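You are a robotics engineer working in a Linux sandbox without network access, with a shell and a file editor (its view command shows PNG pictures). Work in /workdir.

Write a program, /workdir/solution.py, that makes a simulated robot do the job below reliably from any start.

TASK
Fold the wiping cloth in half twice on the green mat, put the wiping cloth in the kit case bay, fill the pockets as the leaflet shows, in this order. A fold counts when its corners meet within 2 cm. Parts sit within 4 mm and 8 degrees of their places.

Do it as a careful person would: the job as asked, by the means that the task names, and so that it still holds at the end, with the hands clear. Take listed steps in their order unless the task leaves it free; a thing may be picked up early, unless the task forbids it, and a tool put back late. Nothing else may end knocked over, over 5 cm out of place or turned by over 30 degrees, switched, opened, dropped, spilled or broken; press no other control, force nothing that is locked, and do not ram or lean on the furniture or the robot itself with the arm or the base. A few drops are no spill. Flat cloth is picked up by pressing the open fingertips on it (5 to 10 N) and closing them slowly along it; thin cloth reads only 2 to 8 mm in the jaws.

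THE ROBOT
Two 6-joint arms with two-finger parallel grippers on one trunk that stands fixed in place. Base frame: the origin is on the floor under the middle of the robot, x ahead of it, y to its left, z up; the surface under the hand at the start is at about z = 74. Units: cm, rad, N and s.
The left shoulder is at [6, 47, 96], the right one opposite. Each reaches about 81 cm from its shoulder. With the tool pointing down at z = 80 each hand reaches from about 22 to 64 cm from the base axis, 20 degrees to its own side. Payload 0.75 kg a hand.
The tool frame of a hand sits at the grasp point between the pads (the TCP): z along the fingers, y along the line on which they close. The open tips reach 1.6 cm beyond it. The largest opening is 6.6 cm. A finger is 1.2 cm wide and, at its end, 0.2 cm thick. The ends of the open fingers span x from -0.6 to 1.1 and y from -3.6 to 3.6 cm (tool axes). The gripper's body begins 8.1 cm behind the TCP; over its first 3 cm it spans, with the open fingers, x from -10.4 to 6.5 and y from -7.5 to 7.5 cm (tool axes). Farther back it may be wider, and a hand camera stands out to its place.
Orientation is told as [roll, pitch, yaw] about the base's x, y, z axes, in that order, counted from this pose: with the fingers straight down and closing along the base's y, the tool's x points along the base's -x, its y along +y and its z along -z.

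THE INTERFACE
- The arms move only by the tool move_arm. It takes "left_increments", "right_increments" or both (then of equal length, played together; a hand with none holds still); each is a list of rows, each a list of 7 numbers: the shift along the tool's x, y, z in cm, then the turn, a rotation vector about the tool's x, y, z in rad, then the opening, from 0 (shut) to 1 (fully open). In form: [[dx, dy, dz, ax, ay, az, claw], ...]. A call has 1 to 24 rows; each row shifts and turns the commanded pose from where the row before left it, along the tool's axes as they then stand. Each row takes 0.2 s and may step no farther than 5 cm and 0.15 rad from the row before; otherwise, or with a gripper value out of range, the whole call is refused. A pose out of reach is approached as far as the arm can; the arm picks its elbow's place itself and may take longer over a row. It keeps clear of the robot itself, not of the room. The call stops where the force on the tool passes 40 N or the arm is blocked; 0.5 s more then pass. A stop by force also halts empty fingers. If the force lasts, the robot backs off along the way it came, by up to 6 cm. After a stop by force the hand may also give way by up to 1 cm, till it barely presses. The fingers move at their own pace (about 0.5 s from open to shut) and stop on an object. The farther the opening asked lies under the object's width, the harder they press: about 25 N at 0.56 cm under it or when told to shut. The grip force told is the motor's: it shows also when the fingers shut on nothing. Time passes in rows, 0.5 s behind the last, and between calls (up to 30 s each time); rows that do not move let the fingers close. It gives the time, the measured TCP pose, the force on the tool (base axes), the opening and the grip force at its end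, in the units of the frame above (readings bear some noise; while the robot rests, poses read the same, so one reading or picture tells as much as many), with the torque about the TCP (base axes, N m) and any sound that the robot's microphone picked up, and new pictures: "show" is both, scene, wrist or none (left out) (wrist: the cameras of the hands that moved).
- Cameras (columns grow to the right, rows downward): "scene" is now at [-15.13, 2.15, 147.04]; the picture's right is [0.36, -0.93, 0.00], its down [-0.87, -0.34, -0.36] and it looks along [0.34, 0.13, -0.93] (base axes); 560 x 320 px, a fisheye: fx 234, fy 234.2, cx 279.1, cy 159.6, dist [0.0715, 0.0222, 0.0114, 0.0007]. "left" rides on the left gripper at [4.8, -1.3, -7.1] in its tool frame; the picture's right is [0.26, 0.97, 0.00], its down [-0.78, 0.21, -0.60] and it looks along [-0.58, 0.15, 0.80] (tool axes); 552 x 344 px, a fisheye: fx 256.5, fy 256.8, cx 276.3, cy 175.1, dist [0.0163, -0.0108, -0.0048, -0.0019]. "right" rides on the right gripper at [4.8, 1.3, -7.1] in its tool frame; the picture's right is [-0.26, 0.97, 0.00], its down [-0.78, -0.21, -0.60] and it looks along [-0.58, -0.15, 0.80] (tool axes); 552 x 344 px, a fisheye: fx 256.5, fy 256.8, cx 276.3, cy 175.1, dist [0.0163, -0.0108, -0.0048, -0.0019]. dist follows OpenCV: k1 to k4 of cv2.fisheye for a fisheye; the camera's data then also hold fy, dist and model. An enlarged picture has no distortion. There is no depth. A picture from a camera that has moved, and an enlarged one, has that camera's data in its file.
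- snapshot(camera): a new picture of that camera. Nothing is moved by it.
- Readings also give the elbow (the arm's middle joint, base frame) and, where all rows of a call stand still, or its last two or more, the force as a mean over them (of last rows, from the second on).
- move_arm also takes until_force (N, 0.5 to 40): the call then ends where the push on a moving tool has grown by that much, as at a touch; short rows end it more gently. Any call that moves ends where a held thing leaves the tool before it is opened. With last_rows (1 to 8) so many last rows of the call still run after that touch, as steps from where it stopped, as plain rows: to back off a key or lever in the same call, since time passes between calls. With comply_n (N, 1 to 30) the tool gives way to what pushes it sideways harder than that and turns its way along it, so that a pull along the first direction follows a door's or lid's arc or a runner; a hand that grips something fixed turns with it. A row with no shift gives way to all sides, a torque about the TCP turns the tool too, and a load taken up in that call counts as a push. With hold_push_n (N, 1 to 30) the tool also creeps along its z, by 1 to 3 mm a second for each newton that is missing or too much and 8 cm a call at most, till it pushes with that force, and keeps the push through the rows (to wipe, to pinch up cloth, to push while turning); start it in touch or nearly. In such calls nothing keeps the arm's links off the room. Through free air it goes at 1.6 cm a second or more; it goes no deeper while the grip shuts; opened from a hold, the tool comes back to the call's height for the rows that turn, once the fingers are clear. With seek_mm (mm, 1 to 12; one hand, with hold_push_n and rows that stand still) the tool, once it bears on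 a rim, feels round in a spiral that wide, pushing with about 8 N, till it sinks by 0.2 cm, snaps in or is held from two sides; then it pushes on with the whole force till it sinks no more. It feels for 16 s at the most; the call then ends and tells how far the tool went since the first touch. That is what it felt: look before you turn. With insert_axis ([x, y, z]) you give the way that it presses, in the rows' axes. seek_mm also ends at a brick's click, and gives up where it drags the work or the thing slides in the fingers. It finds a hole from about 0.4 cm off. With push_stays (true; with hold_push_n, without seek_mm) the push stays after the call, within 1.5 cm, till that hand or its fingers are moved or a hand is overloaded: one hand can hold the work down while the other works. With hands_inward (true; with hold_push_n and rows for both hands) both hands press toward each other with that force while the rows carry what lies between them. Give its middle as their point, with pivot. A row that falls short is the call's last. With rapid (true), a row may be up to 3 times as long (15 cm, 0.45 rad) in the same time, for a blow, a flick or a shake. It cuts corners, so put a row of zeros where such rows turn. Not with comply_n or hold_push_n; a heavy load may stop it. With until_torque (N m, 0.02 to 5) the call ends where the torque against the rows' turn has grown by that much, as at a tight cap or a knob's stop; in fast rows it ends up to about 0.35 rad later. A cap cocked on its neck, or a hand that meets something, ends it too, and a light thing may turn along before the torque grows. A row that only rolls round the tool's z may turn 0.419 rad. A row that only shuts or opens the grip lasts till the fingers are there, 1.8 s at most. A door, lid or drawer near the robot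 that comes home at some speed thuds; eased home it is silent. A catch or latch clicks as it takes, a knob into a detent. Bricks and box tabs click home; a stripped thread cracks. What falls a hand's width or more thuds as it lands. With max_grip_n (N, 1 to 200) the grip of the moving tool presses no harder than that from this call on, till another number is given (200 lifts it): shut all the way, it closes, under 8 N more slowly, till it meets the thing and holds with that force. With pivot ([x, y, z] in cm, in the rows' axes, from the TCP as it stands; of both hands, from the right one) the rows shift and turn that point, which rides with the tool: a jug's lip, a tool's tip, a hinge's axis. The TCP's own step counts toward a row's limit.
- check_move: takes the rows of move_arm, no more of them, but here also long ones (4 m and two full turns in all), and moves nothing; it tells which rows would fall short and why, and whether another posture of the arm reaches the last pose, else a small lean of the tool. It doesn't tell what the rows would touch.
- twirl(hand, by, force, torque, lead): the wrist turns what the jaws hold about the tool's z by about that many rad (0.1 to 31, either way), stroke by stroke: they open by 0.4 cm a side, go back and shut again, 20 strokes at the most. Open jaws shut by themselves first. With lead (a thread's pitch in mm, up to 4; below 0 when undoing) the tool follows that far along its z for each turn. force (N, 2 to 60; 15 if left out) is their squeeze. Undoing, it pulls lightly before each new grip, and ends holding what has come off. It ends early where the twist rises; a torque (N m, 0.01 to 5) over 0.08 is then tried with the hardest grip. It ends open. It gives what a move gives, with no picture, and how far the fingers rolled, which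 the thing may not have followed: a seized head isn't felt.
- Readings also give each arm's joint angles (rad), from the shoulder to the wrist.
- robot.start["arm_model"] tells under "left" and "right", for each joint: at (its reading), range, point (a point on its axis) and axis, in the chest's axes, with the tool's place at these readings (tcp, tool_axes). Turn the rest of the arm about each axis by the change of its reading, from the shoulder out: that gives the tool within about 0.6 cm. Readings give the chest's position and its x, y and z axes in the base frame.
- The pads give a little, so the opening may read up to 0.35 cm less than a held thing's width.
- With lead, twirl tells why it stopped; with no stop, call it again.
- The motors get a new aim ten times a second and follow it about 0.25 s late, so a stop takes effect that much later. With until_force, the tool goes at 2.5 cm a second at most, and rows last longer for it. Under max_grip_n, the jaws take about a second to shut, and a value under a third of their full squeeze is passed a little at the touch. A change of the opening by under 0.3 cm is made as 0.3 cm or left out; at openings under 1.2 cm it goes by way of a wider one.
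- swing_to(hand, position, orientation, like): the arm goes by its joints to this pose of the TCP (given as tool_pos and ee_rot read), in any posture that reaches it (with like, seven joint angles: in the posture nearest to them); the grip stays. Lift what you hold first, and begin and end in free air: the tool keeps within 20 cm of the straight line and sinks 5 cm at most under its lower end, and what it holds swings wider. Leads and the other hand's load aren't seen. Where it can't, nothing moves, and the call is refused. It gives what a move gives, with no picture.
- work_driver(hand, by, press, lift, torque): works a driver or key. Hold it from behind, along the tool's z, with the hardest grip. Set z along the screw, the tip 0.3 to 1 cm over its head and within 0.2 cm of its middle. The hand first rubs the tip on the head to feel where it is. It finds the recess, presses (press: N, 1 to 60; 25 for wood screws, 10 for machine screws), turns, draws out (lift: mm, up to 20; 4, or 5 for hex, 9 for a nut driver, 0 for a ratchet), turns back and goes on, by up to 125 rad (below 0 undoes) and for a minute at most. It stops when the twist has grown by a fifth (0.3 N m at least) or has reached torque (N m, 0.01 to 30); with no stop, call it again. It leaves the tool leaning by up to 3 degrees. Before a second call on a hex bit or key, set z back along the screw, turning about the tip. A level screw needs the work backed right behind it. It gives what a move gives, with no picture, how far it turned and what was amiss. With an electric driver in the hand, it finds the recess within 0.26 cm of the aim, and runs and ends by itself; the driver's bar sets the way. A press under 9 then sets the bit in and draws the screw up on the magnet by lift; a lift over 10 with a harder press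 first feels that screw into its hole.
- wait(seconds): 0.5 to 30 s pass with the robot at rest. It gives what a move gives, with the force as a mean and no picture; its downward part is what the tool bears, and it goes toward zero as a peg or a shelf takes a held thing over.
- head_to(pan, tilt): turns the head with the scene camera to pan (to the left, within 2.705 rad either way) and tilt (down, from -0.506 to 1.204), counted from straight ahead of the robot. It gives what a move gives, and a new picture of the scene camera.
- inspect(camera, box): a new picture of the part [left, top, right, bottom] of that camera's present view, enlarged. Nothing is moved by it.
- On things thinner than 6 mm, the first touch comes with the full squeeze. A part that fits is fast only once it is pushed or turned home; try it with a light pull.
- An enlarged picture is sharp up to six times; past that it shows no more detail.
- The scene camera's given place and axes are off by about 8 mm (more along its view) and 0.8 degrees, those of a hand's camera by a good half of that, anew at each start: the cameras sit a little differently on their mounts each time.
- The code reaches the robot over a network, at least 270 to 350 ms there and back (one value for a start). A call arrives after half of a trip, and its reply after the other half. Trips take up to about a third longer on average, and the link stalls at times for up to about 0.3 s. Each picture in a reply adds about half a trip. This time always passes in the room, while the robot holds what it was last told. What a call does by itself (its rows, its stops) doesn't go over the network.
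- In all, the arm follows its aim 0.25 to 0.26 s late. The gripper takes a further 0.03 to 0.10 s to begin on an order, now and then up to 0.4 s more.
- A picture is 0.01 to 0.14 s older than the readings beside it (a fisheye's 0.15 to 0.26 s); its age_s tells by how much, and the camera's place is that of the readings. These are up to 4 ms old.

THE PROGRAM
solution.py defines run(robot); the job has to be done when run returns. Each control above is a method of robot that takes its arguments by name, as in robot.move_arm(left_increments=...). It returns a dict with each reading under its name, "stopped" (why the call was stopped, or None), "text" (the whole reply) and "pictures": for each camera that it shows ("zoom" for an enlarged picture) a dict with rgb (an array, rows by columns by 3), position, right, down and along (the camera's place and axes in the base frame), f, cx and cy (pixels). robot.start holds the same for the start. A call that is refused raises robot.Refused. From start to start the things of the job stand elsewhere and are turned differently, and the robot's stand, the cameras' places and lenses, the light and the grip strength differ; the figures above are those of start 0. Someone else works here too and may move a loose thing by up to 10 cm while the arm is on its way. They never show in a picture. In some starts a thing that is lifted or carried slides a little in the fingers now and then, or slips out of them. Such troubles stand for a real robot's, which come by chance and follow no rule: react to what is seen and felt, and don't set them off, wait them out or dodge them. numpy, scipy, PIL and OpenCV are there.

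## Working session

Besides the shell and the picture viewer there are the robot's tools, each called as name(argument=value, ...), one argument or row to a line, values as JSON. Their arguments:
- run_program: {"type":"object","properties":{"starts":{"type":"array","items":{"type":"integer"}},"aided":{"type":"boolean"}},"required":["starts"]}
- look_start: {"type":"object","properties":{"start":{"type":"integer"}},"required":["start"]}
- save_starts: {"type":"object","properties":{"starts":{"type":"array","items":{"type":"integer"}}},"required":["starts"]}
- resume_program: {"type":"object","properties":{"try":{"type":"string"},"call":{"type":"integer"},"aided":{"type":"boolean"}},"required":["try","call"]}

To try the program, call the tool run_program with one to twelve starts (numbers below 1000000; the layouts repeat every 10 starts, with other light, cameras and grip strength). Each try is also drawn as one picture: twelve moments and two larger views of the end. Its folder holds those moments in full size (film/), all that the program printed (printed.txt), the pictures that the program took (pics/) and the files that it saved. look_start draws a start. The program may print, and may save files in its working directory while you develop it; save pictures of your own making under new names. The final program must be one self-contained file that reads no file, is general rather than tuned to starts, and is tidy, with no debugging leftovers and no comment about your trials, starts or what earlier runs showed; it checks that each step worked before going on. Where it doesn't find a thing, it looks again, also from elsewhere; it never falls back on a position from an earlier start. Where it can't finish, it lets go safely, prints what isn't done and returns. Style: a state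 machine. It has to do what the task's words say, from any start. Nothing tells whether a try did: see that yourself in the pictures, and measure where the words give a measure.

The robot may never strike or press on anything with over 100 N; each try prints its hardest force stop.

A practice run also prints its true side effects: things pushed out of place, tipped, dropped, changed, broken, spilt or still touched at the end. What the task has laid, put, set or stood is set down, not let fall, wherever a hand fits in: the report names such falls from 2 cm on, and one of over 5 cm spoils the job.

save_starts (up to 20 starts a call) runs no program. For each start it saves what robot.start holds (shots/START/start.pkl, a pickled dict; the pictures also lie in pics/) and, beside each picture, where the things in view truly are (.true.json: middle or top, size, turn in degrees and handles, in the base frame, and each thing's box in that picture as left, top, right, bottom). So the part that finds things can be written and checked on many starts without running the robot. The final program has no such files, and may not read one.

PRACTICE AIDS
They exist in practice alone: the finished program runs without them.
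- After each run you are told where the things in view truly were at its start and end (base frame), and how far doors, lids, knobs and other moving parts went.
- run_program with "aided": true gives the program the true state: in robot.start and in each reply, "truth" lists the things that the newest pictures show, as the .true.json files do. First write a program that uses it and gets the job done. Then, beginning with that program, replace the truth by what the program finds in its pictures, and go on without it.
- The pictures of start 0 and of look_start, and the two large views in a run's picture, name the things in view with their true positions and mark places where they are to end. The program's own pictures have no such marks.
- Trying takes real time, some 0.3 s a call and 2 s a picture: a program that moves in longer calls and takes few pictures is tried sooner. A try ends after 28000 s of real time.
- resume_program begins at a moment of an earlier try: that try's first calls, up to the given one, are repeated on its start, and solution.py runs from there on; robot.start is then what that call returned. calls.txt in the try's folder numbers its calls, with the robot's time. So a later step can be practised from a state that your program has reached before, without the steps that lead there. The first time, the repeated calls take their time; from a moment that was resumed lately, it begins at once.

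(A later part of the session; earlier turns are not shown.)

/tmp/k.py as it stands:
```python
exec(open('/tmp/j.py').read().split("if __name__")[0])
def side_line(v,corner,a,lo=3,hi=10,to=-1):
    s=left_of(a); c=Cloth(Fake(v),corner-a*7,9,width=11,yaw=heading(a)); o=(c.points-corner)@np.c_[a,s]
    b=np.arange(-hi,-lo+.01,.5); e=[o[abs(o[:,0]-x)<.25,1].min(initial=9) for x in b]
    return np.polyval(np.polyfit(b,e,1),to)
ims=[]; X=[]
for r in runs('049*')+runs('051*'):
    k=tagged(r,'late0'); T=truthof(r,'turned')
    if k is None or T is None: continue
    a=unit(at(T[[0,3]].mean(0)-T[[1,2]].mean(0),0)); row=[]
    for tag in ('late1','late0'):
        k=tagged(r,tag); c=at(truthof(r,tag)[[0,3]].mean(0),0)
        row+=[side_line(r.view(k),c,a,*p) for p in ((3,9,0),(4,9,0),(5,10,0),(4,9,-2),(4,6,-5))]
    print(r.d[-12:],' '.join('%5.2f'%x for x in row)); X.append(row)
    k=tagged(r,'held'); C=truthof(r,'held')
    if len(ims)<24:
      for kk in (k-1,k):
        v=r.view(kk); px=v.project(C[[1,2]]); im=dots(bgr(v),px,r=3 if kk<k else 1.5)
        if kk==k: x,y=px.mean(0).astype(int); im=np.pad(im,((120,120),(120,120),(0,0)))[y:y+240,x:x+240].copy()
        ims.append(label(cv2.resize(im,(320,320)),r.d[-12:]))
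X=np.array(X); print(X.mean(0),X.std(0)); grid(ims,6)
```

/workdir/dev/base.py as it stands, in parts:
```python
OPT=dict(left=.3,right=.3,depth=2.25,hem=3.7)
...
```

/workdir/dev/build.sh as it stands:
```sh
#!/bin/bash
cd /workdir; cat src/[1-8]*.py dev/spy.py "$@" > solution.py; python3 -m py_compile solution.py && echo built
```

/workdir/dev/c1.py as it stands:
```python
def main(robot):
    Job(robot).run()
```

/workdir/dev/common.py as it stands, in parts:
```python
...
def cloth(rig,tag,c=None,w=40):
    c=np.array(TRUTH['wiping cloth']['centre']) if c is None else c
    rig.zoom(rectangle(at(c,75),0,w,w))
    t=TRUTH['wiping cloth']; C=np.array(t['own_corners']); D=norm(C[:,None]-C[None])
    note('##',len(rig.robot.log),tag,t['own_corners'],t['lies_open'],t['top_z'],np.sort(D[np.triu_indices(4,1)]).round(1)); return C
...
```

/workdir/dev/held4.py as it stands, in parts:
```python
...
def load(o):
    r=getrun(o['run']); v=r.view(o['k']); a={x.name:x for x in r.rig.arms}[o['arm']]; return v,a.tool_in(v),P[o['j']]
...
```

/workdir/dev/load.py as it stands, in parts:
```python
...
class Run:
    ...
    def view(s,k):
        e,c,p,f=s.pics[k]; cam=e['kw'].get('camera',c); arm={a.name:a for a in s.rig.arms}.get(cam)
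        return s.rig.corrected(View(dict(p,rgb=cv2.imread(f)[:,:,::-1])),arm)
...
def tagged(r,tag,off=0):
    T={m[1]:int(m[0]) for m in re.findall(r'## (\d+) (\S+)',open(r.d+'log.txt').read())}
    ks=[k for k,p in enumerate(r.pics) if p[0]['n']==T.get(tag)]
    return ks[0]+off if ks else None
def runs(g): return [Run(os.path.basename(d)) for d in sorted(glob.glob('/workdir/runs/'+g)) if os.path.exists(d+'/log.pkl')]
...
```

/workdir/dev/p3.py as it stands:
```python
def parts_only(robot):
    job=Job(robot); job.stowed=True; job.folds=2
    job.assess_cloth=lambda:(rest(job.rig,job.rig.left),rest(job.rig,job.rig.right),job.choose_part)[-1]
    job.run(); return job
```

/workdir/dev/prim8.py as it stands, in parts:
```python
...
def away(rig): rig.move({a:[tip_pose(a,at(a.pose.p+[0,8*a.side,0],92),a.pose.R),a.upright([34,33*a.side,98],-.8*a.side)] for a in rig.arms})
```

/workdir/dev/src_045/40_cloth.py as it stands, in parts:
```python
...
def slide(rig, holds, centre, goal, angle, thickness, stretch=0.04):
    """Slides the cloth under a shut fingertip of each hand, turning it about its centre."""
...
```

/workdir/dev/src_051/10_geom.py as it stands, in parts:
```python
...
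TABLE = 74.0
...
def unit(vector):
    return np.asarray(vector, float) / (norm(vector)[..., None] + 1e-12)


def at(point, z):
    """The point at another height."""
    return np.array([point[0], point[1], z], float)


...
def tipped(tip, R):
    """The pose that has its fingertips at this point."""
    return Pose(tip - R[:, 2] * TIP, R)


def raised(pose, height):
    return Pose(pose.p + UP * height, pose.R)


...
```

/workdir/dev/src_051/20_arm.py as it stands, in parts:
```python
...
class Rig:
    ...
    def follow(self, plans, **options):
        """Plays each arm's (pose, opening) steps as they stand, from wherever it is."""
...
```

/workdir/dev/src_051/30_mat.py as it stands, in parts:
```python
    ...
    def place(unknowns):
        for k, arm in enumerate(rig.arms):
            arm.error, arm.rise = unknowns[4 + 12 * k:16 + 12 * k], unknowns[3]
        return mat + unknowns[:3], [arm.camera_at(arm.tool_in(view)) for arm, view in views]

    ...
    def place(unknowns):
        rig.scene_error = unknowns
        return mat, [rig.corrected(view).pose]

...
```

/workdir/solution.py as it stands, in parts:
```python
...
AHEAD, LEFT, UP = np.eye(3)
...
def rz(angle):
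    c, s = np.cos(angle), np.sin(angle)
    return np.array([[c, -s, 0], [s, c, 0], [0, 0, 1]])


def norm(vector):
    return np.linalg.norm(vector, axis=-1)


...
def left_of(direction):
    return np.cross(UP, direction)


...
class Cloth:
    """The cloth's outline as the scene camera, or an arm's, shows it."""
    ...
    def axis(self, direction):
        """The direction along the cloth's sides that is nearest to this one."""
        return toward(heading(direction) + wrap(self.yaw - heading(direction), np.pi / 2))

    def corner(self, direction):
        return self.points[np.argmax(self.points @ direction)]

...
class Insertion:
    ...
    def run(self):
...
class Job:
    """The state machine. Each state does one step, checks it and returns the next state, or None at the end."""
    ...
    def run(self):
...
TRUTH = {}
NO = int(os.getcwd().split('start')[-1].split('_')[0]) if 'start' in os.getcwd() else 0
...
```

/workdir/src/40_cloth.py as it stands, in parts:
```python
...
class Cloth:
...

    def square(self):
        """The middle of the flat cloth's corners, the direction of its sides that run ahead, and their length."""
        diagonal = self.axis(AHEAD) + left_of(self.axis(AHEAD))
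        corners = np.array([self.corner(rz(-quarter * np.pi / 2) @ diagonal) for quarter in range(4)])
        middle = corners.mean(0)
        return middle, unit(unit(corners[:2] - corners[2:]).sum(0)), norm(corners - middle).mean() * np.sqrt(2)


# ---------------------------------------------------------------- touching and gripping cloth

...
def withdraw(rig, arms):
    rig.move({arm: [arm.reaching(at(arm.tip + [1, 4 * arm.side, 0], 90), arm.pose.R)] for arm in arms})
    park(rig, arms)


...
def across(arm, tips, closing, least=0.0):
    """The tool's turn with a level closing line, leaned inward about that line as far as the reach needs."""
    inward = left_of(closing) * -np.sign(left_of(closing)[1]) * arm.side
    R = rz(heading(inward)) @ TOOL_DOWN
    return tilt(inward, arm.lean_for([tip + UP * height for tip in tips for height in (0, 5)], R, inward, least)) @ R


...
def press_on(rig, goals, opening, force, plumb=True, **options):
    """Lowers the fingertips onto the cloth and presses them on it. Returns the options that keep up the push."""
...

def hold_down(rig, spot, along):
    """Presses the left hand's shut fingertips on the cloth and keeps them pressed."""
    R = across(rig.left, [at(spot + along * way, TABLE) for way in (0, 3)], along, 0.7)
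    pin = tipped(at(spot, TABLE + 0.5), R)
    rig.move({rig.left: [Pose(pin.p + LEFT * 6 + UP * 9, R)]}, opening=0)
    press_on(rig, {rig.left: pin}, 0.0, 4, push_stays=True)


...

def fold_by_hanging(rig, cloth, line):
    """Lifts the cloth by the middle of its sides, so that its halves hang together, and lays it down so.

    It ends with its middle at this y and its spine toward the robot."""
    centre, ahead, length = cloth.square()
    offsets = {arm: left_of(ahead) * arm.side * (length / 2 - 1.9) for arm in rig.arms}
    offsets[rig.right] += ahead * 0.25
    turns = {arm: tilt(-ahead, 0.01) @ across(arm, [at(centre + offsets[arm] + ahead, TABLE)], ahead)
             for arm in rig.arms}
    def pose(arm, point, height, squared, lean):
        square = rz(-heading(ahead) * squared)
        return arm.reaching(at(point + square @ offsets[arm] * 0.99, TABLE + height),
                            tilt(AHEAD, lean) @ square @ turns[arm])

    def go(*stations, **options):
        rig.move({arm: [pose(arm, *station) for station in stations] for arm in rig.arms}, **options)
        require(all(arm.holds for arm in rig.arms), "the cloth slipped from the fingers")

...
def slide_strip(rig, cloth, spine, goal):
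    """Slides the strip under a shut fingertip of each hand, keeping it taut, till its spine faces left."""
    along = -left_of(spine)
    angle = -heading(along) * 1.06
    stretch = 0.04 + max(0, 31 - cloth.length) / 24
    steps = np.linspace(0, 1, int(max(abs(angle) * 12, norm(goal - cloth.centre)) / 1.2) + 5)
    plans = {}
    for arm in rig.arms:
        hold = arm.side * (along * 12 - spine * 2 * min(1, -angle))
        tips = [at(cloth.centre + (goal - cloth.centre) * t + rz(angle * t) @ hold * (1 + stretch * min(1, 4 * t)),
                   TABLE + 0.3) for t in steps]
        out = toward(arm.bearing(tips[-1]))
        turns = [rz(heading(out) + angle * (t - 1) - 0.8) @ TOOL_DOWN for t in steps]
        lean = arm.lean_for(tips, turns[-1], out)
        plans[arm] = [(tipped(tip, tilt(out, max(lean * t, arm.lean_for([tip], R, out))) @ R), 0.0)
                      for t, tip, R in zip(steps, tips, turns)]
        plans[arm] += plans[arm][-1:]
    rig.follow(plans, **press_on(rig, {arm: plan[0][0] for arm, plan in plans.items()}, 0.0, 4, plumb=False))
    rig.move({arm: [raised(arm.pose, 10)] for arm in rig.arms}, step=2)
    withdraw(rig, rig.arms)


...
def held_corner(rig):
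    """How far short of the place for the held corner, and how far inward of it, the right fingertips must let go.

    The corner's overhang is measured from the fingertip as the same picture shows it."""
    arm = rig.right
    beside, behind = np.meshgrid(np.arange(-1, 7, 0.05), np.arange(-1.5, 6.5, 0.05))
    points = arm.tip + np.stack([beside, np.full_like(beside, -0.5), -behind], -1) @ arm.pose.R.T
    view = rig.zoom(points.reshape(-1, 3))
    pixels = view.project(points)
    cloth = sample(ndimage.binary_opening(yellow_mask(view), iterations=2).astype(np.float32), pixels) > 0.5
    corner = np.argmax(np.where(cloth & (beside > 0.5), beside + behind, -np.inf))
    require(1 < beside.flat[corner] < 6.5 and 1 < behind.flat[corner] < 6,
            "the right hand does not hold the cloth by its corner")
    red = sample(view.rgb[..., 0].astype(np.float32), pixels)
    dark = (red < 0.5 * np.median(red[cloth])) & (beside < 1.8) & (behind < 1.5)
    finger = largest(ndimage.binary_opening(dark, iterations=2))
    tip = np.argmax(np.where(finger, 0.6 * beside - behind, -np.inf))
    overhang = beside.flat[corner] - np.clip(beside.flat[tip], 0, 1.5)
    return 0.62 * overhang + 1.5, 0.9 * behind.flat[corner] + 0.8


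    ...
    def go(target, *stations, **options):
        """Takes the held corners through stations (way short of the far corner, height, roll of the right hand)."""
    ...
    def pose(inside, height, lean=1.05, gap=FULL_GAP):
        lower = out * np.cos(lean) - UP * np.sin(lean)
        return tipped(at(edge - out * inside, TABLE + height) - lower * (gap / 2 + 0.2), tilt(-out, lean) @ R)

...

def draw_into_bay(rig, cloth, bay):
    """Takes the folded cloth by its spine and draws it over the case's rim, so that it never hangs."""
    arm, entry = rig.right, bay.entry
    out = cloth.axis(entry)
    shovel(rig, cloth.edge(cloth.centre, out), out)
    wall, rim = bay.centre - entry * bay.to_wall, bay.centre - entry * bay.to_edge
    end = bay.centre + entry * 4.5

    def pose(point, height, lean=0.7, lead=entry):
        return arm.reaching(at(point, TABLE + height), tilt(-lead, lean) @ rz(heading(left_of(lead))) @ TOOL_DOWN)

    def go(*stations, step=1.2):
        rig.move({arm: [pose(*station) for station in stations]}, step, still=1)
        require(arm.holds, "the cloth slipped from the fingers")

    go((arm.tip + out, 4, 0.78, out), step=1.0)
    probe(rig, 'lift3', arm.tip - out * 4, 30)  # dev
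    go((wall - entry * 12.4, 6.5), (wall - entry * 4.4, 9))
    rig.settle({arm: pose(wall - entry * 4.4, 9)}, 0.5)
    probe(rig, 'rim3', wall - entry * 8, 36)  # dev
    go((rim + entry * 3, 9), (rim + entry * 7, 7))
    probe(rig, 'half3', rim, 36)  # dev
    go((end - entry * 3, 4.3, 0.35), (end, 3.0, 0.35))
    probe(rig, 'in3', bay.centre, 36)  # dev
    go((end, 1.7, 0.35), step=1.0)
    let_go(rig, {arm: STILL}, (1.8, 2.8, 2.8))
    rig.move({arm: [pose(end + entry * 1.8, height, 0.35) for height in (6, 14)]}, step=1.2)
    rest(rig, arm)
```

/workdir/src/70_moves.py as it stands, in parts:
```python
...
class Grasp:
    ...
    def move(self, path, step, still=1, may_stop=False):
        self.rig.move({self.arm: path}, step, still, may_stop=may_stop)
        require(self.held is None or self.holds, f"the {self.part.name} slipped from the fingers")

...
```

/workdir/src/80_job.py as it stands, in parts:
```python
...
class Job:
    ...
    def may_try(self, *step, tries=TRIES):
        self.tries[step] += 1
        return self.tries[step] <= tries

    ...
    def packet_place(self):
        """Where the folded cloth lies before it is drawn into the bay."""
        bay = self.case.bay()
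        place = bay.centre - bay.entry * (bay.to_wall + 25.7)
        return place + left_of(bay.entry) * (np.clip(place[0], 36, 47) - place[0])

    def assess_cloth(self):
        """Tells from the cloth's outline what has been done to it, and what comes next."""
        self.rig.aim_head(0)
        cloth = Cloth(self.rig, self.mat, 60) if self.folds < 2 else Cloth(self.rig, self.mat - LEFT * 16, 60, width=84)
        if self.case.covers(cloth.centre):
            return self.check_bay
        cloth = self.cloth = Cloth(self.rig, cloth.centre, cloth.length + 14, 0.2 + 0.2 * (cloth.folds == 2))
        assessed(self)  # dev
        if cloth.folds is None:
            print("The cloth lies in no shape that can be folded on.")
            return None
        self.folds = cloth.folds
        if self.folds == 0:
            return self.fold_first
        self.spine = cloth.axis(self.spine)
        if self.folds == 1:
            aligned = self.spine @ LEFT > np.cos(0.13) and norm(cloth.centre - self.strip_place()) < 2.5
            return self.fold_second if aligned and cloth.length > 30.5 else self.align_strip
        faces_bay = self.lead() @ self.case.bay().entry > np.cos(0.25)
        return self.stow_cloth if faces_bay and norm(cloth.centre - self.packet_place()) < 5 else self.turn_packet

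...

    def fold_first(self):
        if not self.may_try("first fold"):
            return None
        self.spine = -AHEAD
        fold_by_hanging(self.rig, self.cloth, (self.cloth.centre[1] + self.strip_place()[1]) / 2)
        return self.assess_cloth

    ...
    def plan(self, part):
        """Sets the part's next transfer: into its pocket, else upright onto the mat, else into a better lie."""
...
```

View /workdir/view/a.png

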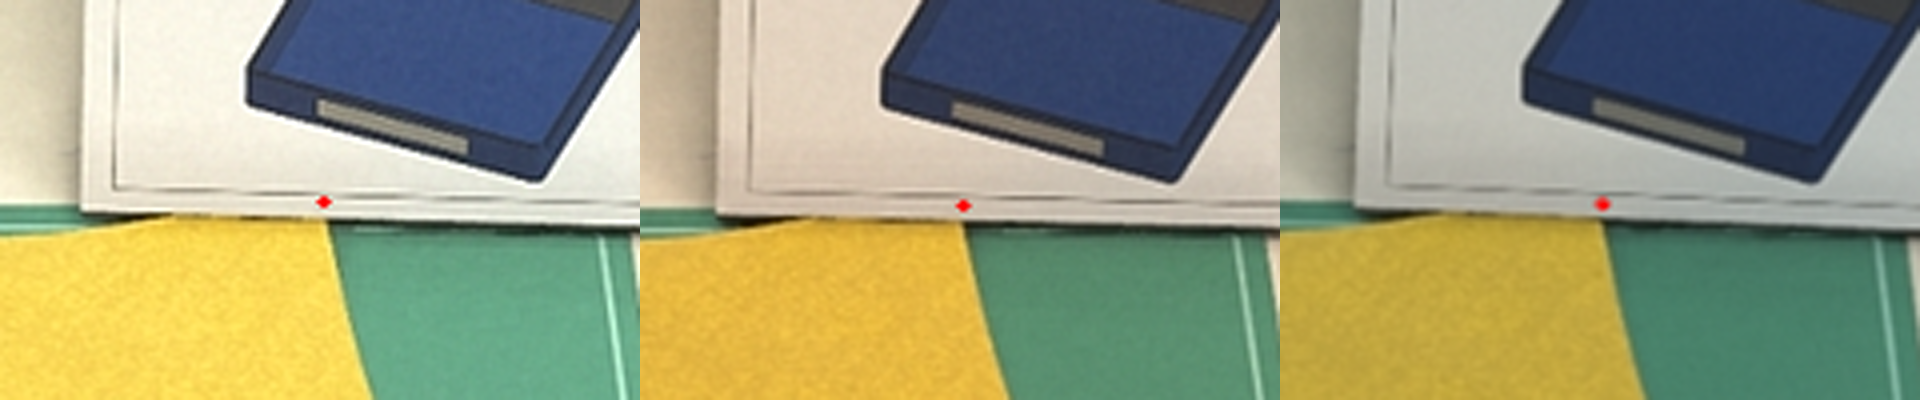

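```bash
cd /workdir; for r in 043 044 045 046 047 048; do f=$(ls -d runs/${r}_* | head -1); echo $f; grep -n "wall - entry\|rim + entry" $f/solution.py | cut -c1-170; done; cat > /tmp/q.py <<'E'
exec(open('/workdir/dev/load.py').read())
out=[]
for r in runs('052*')+runs('051*')+runs('049*')+runs('050*')+runs('047*'):
    k=tagged(r,'start')
    if k is None: continue
    v=r.view(k)
    class R: zoom=staticmethod(lambda *a,**kw:v)
    c0=Cloth(R,r.mat,60); c=Cloth(R,c0.centre,c0.length+14,0.2)
    d=c.axis(AHEAD)+left_of(c.axis(AHEAD)); C=np.array([c.corner(rz(-q*np.pi/2)@d) for q in range(4)])
    s=norm(C-np.roll(C,-1,0))
    out.append('%s %s sides %s  left-right %.2f far-near %.2f'%(r.d[-2],r.d.split('/')[-2],s.round(1),s[3]-s[1],s[0]-s[2]))
print('\n'.join(sorted(out)))
E
python3 /tmp/q.py
```

```text
runs/043_start1
854:    rig.move({arm: [pose(rim + entry * 3, high), pose(rim + entry * 8, high - 2)]}, step=1.2, still=1); look(rig, 'half3', rim, 36)
runs/044_start0
854:    rig.move({arm: [pose(rim + entry * 3, high), pose(rim + entry * 8, high - 2)]}, step=1.2, still=1); look(rig, 'half3', rim, 36)
runs/045_start200
868:    rig.move({arm: [pose(rim + entry * 3, high), pose(rim + entry * 8, high - 2)]}, step=1.2, still=1); look(rig, 'half3', rim, 36)
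runs/046_start101
958:    go((wall - entry * 12.4, 6.5), (wall - entry * 4.4, 9))
959:    rig.settle({arm: pose(wall - entry * 4.4, 9)}, 0.5)
960:    probe(rig, 'rim3', wall - entry * 8, 36)  # dev
961:    go((rim + entry * 3, 9), (rim + entry * 8, 7))
runs/047_start125
961:    go((wall - entry * 12.4, 6.5), (wall - entry * 4.4, 9))
962:    rig.settle({arm: pose(wall - entry * 4.4, 9)}, 0.5)
963:    probe(rig, 'rim3', wall - entry * 8, 36)  # dev
964:    go((rim + entry * 3, 9), (rim + entry * 7, 7))
runs/048_start300
961:    go((wall - entry * 12.4, 6.5), (wall - entry * 4.4, 9))
962:    rig.settle({arm: pose(wall - entry * 4.4, 9)}, 0.5)
963:    probe(rig, 'rim3', wall - entry * 8, 36)  # dev
964:    go((rim + entry * 3, 9), (rim + entry * 7, 7))
0 047_start130 sides [31.8 32.2 31.9 31.9]  left-right -0.31 far-near -0.12
0 047_start220 sides [31.8 32.2 31.9 32. ]  left-right -0.16 far-near -0.14
0 049_start360 sides [31.9 31.9 31.9 31.9]  left-right 0.00 far-near 0.00
0 050_start1000 sides [31.6 32.2 31.9 31.9]  left-right -0.32 far-near -0.27
0 050_start1010 sides [31.6 32.2 32.1 32. ]  left-right -0.18 far-near -0.43
0 051_start1010 sides [31.6 32.2 31.9 32. ]  left-right -0.17 far-near -0.28
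0 052_start500 sides [31.8 31.9 31.8 31.9]  left-right 0.00 far-near 0.00
0 052_start510 sides [31.8 32.2 32.1 32. ]  left-right -0.17 far-near -0.28
1 047_start231 sides [31.8 31.9 32.  31.9]  left-right -0.01 far-near -0.15
1 049_start371 sides [31.7 32.1 31.9 31.7]  left-right -0.32 far-near -0.27
1 050_start1001 sides [31.8 32.2 31.9 31.9]  left-right -0.31 far-near -0.12
1 051_start1001 sides [31.7 32.1 32.  32. ]  left-right -0.02 far-near -0.30
1 052_start501 sides [31.7 32.1 31.9 31.9]  left-right -0.17 far-near -0.28
2 047_start142 sides [31.8 31.7 31.9 31.7]  left-right -0.02 far-near -0.15
2 049_start382 sides [31.8 31.9 31.9 31.9]  left-right -0.02 far-near -0.15
2 050_start1002 sides [31.8 31.9 31.9 31.9]  left-right -0.02 far-near -0.15
2 052_start502 sides [31.6 31.9 31.9 31.8]  left-right -0.03 far-near -0.30
3 047_start153 sides [31.8 32.1 31.9 32.1]  left-right 0.02 far-near -0.15
3 049_start393 sides [31.8 32.1 31.9 32.1]  left-right 0.02 far-near -0.15
3 050_start1003 sides [31.8 32.1 31.9 32.1]  left-right 0.02 far-near -0.15
3 052_start503 sides [32.1 32.1 32.1 32.3]  left-right 0.15 far-near 0.01
4 047_start164 sides [32.1 31.5 32.1 32.4]  left-right 0.91 far-near 0.02
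4 049_start404 sides [31.9 31.6 31.9 32.1]  left-right 0.47 far-near 0.08
4 049_start464 sides [31.8 31.6 31.9 32.1]  left-right 0.45 far-near -0.06
4 050_start1004 sides [31.9 31.5 31.9 32.1]  left-right 0.61 far-near 0.06
4 050_start1014 sides [31.9 31.6 31.9 32.1]  left-right 0.47 far-near 0.08
4 051_start1014 sides [31.8 31.5 31.9 32.2]  left-right 0.74 far-near -0.11
4 052_start504 sides [32.1 31.5 32.  32.1]  left-right 0.61 far-near 0.06
4 052_start514 sides [31.8 31.8 32.  32.2]  left-right 0.43 far-near -0.21
5 047_start125 sides [31.8 32.1 32.  31.8]  left-right -0.30 far-near -0.15
5 047_start175 sides [32.1 32.1 31.7 31.9]  left-right -0.15 far-near 0.45
5 049_start415 sides [31.7 32.3 31.5 31.8]  left-right -0.45 far-near 0.16
5 050_start1005 sides [32.  31.8 31.7 31.8]  left-right -0.00 far-near 0.30
5 051_start1005 sides [31.7 32.  31.7 32. ]  left-right 0.00 far-near 0.00
5 052_start505 sides [31.7 32.  32.1 31.8]  left-right -0.14 far-near -0.45
6 047_start186 sides [31.7 32.1 31.9 32.1]  left-right -0.01 far-near -0.15
6 049_start426 sides [31.8 32.4 32.  32.1]  left-right -0.33 far-near -0.26
6 049_start476 sides [31.9 32.3 31.9 32.1]  left-right -0.15 far-near 0.02
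6 050_start1006 sides [31.9 32.1 31.9 32.1]  left-right 0.00 far-near 0.00
6 052_start506 sides [32.  32.3 31.9 32.1]  left-right -0.13 far-near 0.17
7 047_start197 sides [32.  32.4 31.9 32.2]  left-right -0.15 far-near 0.01
7 049_start437 sides [31.9 32.2 32.1 32.2]  left-right -0.01 far-near -0.15
7 050_start1007 sides [31.8 32.4 31.9 32.2]  left-right -0.16 far-near -0.13
7 052_start507 sides [31.8 32.3 32.1 32.2]  left-right -0.17 far-near -0.28
8 047_start208 sides [32.  32.2 32.1 32.1]  left-right -0.16 far-near -0.13
8 049_start448 sides [31.7 31.9 32.  31.8]  left-right -0.17 far-near -0.28
8 050_start1008 sides [31.8 32.2 32.  32.1]  left-right -0.16 far-near -0.13
8 052_start508 sides [31.8 32.1 32.1 31.9]  left-right -0.17 far-near -0.28
9 047_start219 sides [31.9 32.  32.  32. ]  left-right 0.02 far-near -0.15
9 049_start459 sides [31.9 32.1 32.  31.8]  left-right -0.28 far-near -0.18
9 050_start1009 sides [31.9 31.9 32.  32. ]  left-right 0.02 far-near -0.15
9 052_start509 sides [31.9 32.1 32.  32. ]  left-right -0.13 far-near -0.17
```

```bash
cd /workdir; cp -r src dev/src_052; python3 - <<'E'
import re
p='src/40_cloth.py'; s=open(p).read()
old=s[s.index("    def square(self):"):s.index("# ---------------------------------------------------------------- touching and gripping cloth")]
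new='''    def corners(self):
        """The flat cloth's corners, clockwise from the far left one."""
        diagonal = self.axis(AHEAD) + left_of(self.axis(AHEAD))
        return np.array([self.corner(rz(-quarter * np.pi / 2) @ diagonal) for quarter in range(4)])

    def square(self):
        """The middle of the flat cloth's corners, the direction of its sides that run ahead, and their length."""
        corners = self.corners()
        middle = corners.mean(0)
        return middle, unit(unit(corners[:2] - corners[2:]).sum(0)), norm(corners - middle).mean() * np.sqrt(2)

    def under_leaflet(self):
        """Whether the flat cloth's far right corner is covered, which makes its right side look the shorter one."""
        far_left, far_right, near_right, near_left = self.corners()
        return norm(far_left - near_left) - norm(far_right - near_right) > 0.3


'''
s=s.replace(old,new)
s=s.replace('''def fold_by_hanging(rig, cloth, line):''','''def draw_nearer(rig, cloth, way=3.2):
    """Slides the flat cloth toward the robot under a shut fingertip of each hand."""
    centre, ahead, length = cloth.square()
    plans = {}
    for arm in rig.arms:
        spot = at(centre + (left_of(ahead) * arm.side - ahead) * (length / 2 - 3.5), TABLE + 0.3)
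        R = across(arm, [spot], ahead)
        plans[arm] = [(tipped(spot - ahead * each, R), 0.0) for each in (*np.linspace(0, way, 7), way)]
    slide(rig, plans)


def fold_by_hanging(rig, cloth, line):''')
old='''    rig.follow(plans, **press_on(rig, {arm: plan[0][0] for arm, plan in plans.items()}, 0.0, 4, plumb=False))
    rig.move({arm: [raised(arm.pose, 10)] for arm in rig.arms}, step=2)
    withdraw(rig, rig.arms)
'''
assert old in s
s=s.replace(old,'    slide(rig, plans)\n')
s=s.replace('''def hold_down(rig, spot, along):''','''def slide(rig, plans):
    """Presses the shut fingertips on the cloth, slides it by each arm's steps and takes the hands away."""
'''+old+'''

def hold_down(rig, spot, along):''')
s=s.replace("return 0.62 * overhang + 1.5,","return 0.62 * overhang + 1.2,")
s=s.replace('''def draw_into_bay(rig, cloth, bay):''','''def draw_into_bay(rig, cloth, bay, top=8.3):''')
s=s.replace('''    out = cloth.axis(entry)
    shovel''','''    out = cloth.axis(entry)
    top = OPT.get('top', top)  # dev
    shovel''')
s=s.replace("(wall - entry * 12.4, 6.5), (wall - entry * 4.4, 9))","(wall - entry * 12.4, 6), (wall - entry * 4.4, top))").replace("pose(wall - entry * 4.4, 9)}","pose(wall - entry * 4.4, top)}").replace("go((rim + entry * 3, 9), (rim + entry * 7, 7))","go((rim + entry * 3, top), (rim + entry * 7, 7))")
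open(p,'w').write(s)
p='src/80_job.py'; s=open(p).read()
s=s.replace("np.clip(place[0], 36, 47)","np.clip(place[0], 36, 47 + 0.45 * max(place[1], 0))")
s=s.replace('''        if self.folds == 0:
            return self.fold_first
''','''        if self.folds == 0:
            return self.free_corner if cloth.under_leaflet() else self.fold_first
''')
s=s.replace('''    def fold_first(self):''','''    def free_corner(self):
        if self.may_try("free corner", tries=1):
            draw_nearer(self.rig, self.cloth)
            return self.assess_cloth
        return self.fold_first

    def fold_first(self):''')
open(p,'w').write(s)
E
diff -r dev/src_052 src; grep -E "leave|left |TROUBLE" runs/052*/log.txt | cut -c6-150 | head -50; cat dev/k.py | head -60
```

```text
diff -r dev/src_052/40_cloth.py src/40_cloth.py
48a49,53
>     def corners(self):
>         """The flat cloth's corners, clockwise from the far left one."""
>         diagonal = self.axis(AHEAD) + left_of(self.axis(AHEAD))
>         return np.array([self.corner(rz(-quarter * np.pi / 2) @ diagonal) for quarter in range(4)])
> 
51,52c56
<         diagonal = self.axis(AHEAD) + left_of(self.axis(AHEAD))
<         corners = np.array([self.corner(rz(-quarter * np.pi / 2) @ diagonal) for quarter in range(4)])
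---
>         corners = self.corners()
55a60,64
>     def under_leaflet(self):
>         """Whether the flat cloth's far right corner is covered, which makes its right side look the shorter one."""
>         far_left, far_right, near_right, near_left = self.corners()
>         return norm(far_left - near_left) - norm(far_right - near_right) > 0.3
> 
142a152,158
> def slide(rig, plans):
>     """Presses the shut fingertips on the cloth, slides it by each arm's steps and takes the hands away."""
>     rig.follow(plans, **press_on(rig, {arm: plan[0][0] for arm, plan in plans.items()}, 0.0, 4, plumb=False))
>     rig.move({arm: [raised(arm.pose, 10)] for arm in rig.arms}, step=2)
>     withdraw(rig, rig.arms)
> 
> 
178a195,205
> def draw_nearer(rig, cloth, way=3.2):
>     """Slides the flat cloth toward the robot under a shut fingertip of each hand."""
>     centre, ahead, length = cloth.square()
>     plans = {}
>     for arm in rig.arms:
>         spot = at(centre + (left_of(ahead) * arm.side - ahead) * (length / 2 - 3.5), TABLE + 0.3)
>         R = across(arm, [spot], ahead)
>         plans[arm] = [(tipped(spot - ahead * each, R), 0.0) for each in (*np.linspace(0, way, 7), way)]
>     slide(rig, plans)
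> 
> 
231,233c258
<     rig.follow(plans, **press_on(rig, {arm: plan[0][0] for arm, plan in plans.items()}, 0.0, 4, plumb=False))
<     rig.move({arm: [raised(arm.pose, 10)] for arm in rig.arms}, step=2)
<     withdraw(rig, rig.arms)
---
>     slide(rig, plans)
337c362
<     return 0.62 * overhang + 1.5, 0.9 * behind.flat[corner] + 0.8
---
>     return 0.62 * overhang + 1.2, 0.9 * behind.flat[corner] + 0.8
447c472
< def draw_into_bay(rig, cloth, bay):
---
> def draw_into_bay(rig, cloth, bay, top=8.3):
450a476
>     top = OPT.get('top', top)  # dev
464,465c490,491
<     go((wall - entry * 12.4, 6.5), (wall - entry * 4.4, 9))
<     rig.settle({arm: pose(wall - entry * 4.4, 9)}, 0.5)
---
>     go((wall - entry * 12.4, 6), (wall - entry * 4.4, top))
>     rig.settle({arm: pose(wall - entry * 4.4, top)}, 0.5)
467c493
<     go((rim + entry * 3, 9), (rim + entry * 7, 7))
---
>     go((rim + entry * 3, top), (rim + entry * 7, 7))
diff -r dev/src_052/80_job.py src/80_job.py
81c81
<         return place + left_of(bay.entry) * (np.clip(place[0], 36, 47) - place[0])
---
>         return place + left_of(bay.entry) * (np.clip(place[0], 36, 47 + 0.45 * max(place[1], 0)) - place[0])
96c96
<             return self.fold_first
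---
>             return self.free_corner if cloth.under_leaflet() else self.fold_first
106a107,112
> 
>     def free_corner(self):
>         if self.may_try("free corner", tries=1):
>             draw_nearer(self.rig, self.cloth)
>             return self.assess_cloth
>         return self.fold_first
052_start500/log.txt:   leave [-0.65 -0.55  0.02] 0.5
052_start500/log.txt:   left [ 0.57 -0.05 -0.01] 91.4
052_start500/log.txt:   leave [ 0.24 -0.1  -0.  ] 1.8
052_start500/log.txt:   left [ 0.08 -0.1  -0.  ] 91.2
052_start501/log.txt:   leave [ 0.18  0.   -0.  ] 2.2
052_start501/log.txt:   left [ 0.17  0.08 -0.  ] 89.5
052_start501/log.txt:   leave [0.   0.09 0.  ] 1.4
052_start501/log.txt:   left [-0.29 -0.01  0.  ] 89.1
052_start502/log.txt:   leave [-0.08 -0.01 -0.  ] 1.5
052_start502/log.txt:   left [ 0.13 -0.03 -0.  ] 89.6
052_start502/log.txt:   leave [-1.02 -0.03  0.02] -0.1
052_start502/log.txt:   left [ 0.69 -0.15 -0.  ] 91.3
052_start503/log.txt:   leave [ 0.25 -0.03 -0.  ] 2.2
052_start503/log.txt:   left [ 0.36 -0.16 -0.  ] 89.3
052_start503/log.txt:   leave [-0.22  0.29  0.  ] 1.2
052_start503/log.txt:   left [ 0.22 -0.05  0.  ] 90.8
052_start504/log.txt:   leave [ 0.15 -0.05 -0.  ] 1.8
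052_start504/log.txt:   left [ 0.24 -0.09 -0.  ] 89.7
052_start504/log.txt:   leave [-0.09  0.07 -0.  ] 2.2
052_start504/log.txt:   left [ 0.07 -0.09 -0.  ] 90.9
052_start505/log.txt:   leave [-0.15  0.01  0.01] 1.0
052_start505/log.txt:   left [0.49 0.01 0.  ] 90.5
052_start505/log.txt:   leave [-0.09 -0.01  0.  ] 1.0
052_start505/log.txt:   left [ 0.09 -0.17  0.  ] 90.1
052_start506/log.txt:   leave [ 0.3  -0.03 -0.  ] 2.0
052_start506/log.txt:   left [ 0.17 -0.12 -0.  ] 89.4
052_start506/log.txt:   leave [ 0.41  0.14 -0.  ] 1.9
052_start506/log.txt:   left [ 0.2  -0.08 -0.  ] 89.8
052_start507/log.txt:TROUBLE fold_second the cloth's lower layer does not lift
052_start508/log.txt:   leave [ 0.16 -0.05 -0.  ] 1.9
052_start508/log.txt:   left [ 0.22  0.11 -0.  ] 89.3
052_start508/log.txt:   leave [-0.53 -0.09  0.01] 0.6
052_start508/log.txt:   left [ 0.29 -0.19 -0.  ] 90.9
052_start509/log.txt:   leave [ 0.13  0.09 -0.  ] 1.6
052_start509/log.txt:   left [ 0.22  0.13 -0.  ] 90.0
052_start509/log.txt:   leave [-0.05  0.18  0.  ] 1.3
052_start509/log.txt:   left [ 0.19 -0.14  0.  ] 90.5
052_start510/log.txt:TROUBLE fold_second the cloth's lower layer does not lift
052_start514/log.txt:   leave [ 0.26  0.03 -0.  ] 2.0
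052_start514/log.txt:   left [ 0.05 -0.06 -0.  ] 89.5
052_start514/log.txt:   leave [ 0.02  0.03 -0.  ] 2.4
052_start514/log.txt:   left [ 0.18 -0.15 -0.  ] 90.9
exec(open('/workdir/dev/dry.py').read())
Cloth0=Cloth; O=dict(OPT); F0={k:G[k] for k in('fold_by_hanging','slide_strip','fold_by_turning','twist','draw_into_bay')}
def fake(centre,l,w,yaw=0):
    c=Cloth0.__new__(Cloth0); c.points=level_grid(at(centre,0),yaw,l,w,.2).reshape(-1,3); c.centre=at(centre,0); c.length,c.width,c.yaw,c.area=max(l,w),min(l,w),yaw,l*w; return c
for no in range(10):
  T=world(no)
  for v in map(int,sys.argv[1:]):
    rig,bad=dry(no); G['NO']=no+10*v; G['OPT'].update(O); G['TRUTH'].update(T); C=np.array(T['wiping cloth']['own_corners'])
    S={'c':fake(C.mean(0),32.3,32.3,heading(C[2]-C[1]))}
    G['calibrate']=lambda r:at(T['green mat']['top'],74); G['Cloth']=lambda *a,**k:S['c']; G['find_mouth']=lambda r,e,a:(e,2.)
    def fc(rig,K): K.pose=Pose(at(T['kit case']['centre'],74),rz(np.radians(T['kit case']['yaw'])))
    G['find_case']=fc; G['held_corner']=lambda r:(2.95,3.2); G['Job'].choose_part=None
    def wrapf(k,f):
        def g(rig,*a): F0[k](rig,*a); S['c']=f(*a)
        G[k]=g
    wrapf('fold_by_hanging',lambda c,y:fake([40.8,y],16,32)); wrapf('slide_strip',lambda c,s,g:fake(g,32,16))
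    def ft(rig,c):
        F0['fold_by_turning'].__globals__['Cloth']=lambda r,p,span,**k:c if span==40 else fake([55-.4*c.centre[1]-8,c.centre[1]],16,16)
        F0['fold_by_turning'](rig,c); G['Cloth']=lambda *a,**k:S['c']; S['c']=fake([55-.4*c.centre[1]-8,c.centre[1]],16,16)
    G['fold_by_turning']=ft
    wrapf('twist',lambda arm,c,g,a,*h:fake(g,16,16,a)); wrapf('draw_into_bay',lambda c,b:fake(b.centre,16,16,heading(b.entry)))
    try: G['main'](rig.F())
    except Exception: print(no,v,traceback.format_exc()[-400:])
    show(G['NO'],bad)
```

```bash
cd /workdir; cat > dev/c0.py <<'E'
def main(robot):
    if TRUTH:
        if NO in (620,624,605,609): OPT['top']=7.6
        Job.choose_part=None
    Job(robot).run()
E
dev/build.sh dev/base.py dev/c1.py dev/p3.py; sed -e "s/G\['Job'\].choose_part=None/G['Job'].choose_part=None; Cloth0.under_leaflet=lambda s:True/" dev/k.py > dev/k2.py; python3 dev/k2.py 0 2>&1 | cut -c1-200 | tail -30; dev/build.sh dev/base.py dev/c0.py; python3 -c "import ast;ast.parse(open('solution.py').read())"; tail -22 solution.py
```

```text
built
Not done: seat the air duster can; seat the swab tube; seat the solvent bottle; seat the grease stick; seat the wipes box; seat the ferrule cleaner; seat the eye loupe; seat the dust cap pot
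0 ('right', 109, ['draw_into_bay', 'shovel', 'slip_under', 'follow'], [52.0, 6.0, 78.0], [0.7, 1.2, 0.8, 1.3, 0.7, -0.1], np.float64(0.5), np.float64(0.0))
0 ('right', 113, ['g', 'draw_into_bay', 'go', 'move'], [52.0, 7.0, 77.0], [0.7, 1.4, 0.4, 0.7, 0.9, 0.5], np.float64(0.8), np.float64(0.03))
Not done: seat the air duster can; seat the swab tube; seat the solvent bottle; seat the grease stick; seat the wipes box; seat the ferrule cleaner; seat the eye loupe; seat the dust cap pot
Not done: seat the air duster can; seat the swab tube; seat the solvent bottle; seat the grease stick; seat the wipes box; seat the ferrule cleaner; seat the eye loupe; seat the dust cap pot
Not done: seat the air duster can; seat the swab tube; seat the solvent bottle; seat the grease stick; seat the wipes box; seat the ferrule cleaner; seat the eye loupe; seat the dust cap pot
Not done: seat the air duster can; seat the swab tube; seat the solvent bottle; seat the grease stick; seat the wipes box; seat the ferrule cleaner; seat the eye loupe; seat the dust cap pot
Not done: seat the air duster can; seat the swab tube; seat the solvent bottle; seat the grease stick; seat the wipes box; seat the ferrule cleaner; seat the eye loupe; seat the dust cap pot
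Not done: seat the air duster can; seat the swab tube; seat the solvent bottle; seat the grease stick; seat the wipes box; seat the ferrule cleaner; seat the eye loupe; seat the dust cap pot
Not done: seat the air duster can; seat the swab tube; seat the solvent bottle; seat the grease stick; seat the wipes box; seat the ferrule cleaner; seat the eye loupe; seat the dust cap pot
Not done: seat the air duster can; seat the swab tube; seat the solvent bottle; seat the grease stick; seat the wipes box; seat the ferrule cleaner; seat the eye loupe; seat the dust cap pot
Not done: seat the air duster can; seat the swab tube; seat the solvent bottle; seat the grease stick; seat the wipes box; seat the ferrule cleaner; seat the eye loupe; seat the dust cap pot
built
def assessed(job):
    c=job.cloth; t=job.tries
    tag='twisted' if t['turn packet',] else 'fold2' if t['second fold',] else 'turned' if t['align strip',] else 'fold1' if t['first fold',] else 'start'
    C=tell(job.rig,tag); s='seen %s %.1f %.1f %.2f yaw %.2f'%(c.centre[:2],c.length,c.width,c.area/c.length/c.width,heading(c.axis(AHEAD)))
    if tag in('fold1','turned'): note('MISS1',(C[3]-C[0])[:2].round(1),(C[2]-C[1])[:2].round(1),s)
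    elif tag=='fold2': note('MISS2',rel(C),spread(C),'off',(C[[1,2]].mean(0)-C[[0,3]].mean(0)).round(1),s)
    elif tag=='twisted': note('MISST',rel(C,heading(job.case.bay().entry)),spread(C),s)
    else: note(s)
def stowed(job,c):
    C=tell(job.rig,'bay'); B=job.case.bay(); note('MISS3',rel(C,heading(B.entry)),spread(C),'seen',(c.centre-B.centre)@rz(heading(B.entry)),round(c.length,1),round(c.width,1),'case',job.case.pose.p-job.case.home.p)
def mark(rig,tag,part=None,*a):
    k=NAMES.index(part.name) if part else ''
    note('##',len(rig.robot.log),'%s%s'%(tag,k),*[round(x,2) if isinstance(x,float) else x for x in a])
def keep(rig,**k):
    STATE[len(rig.robot.log)]={a:tuple(b) for a,b in k.items()}; pickle.dump(STATE,open('state.pkl','wb'))
def seated(job,part):
    if TRUTH: job.rig.zoom(rectangle(job.case.mouth(part),0,10,10),job.rig.right); t=TRUTH[part.name]; mark(job.rig,'done',part,t['centre'],t['tilt'],t['foot_top_z'],'case',TRUTH['kit case']['centre'],TRUTH['kit case']['yaw'])
def main(robot):
    if TRUTH:
        if NO in (620,624,605,609): OPT['top']=7.6
        Job.choose_part=None
    Job(robot).run()
```

```bash
cd /workdir; sed -i 's/np.clip(place\[0\], 36, 47 + 0.45 \* max(place\[1\], 0))/np.clip(place[0], 36, 47)/' src/80_job.py; dev/build.sh dev/base.py dev/c1.py dev/p3.py; python3 dev/k2.py 0 2>&1 | cut -c1-200 | grep -v "^Not done"; dev/build.sh dev/base.py dev/c0.py; tail -6 solution.py
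```

```text
built
built
    if TRUTH: job.rig.zoom(rectangle(job.case.mouth(part),0,10,10),job.rig.right); t=TRUTH[part.name]; mark(job.rig,'done',part,t['centre'],t['tilt'],t['foot_top_z'],'case',TRUTH['kit case']['centre'],TRUTH['kit case']['yaw'])
def main(robot):
    if TRUTH:
        if NO in (620,624,605,609): OPT['top']=7.6
        Job.choose_part=None
    Job(robot).run()
```

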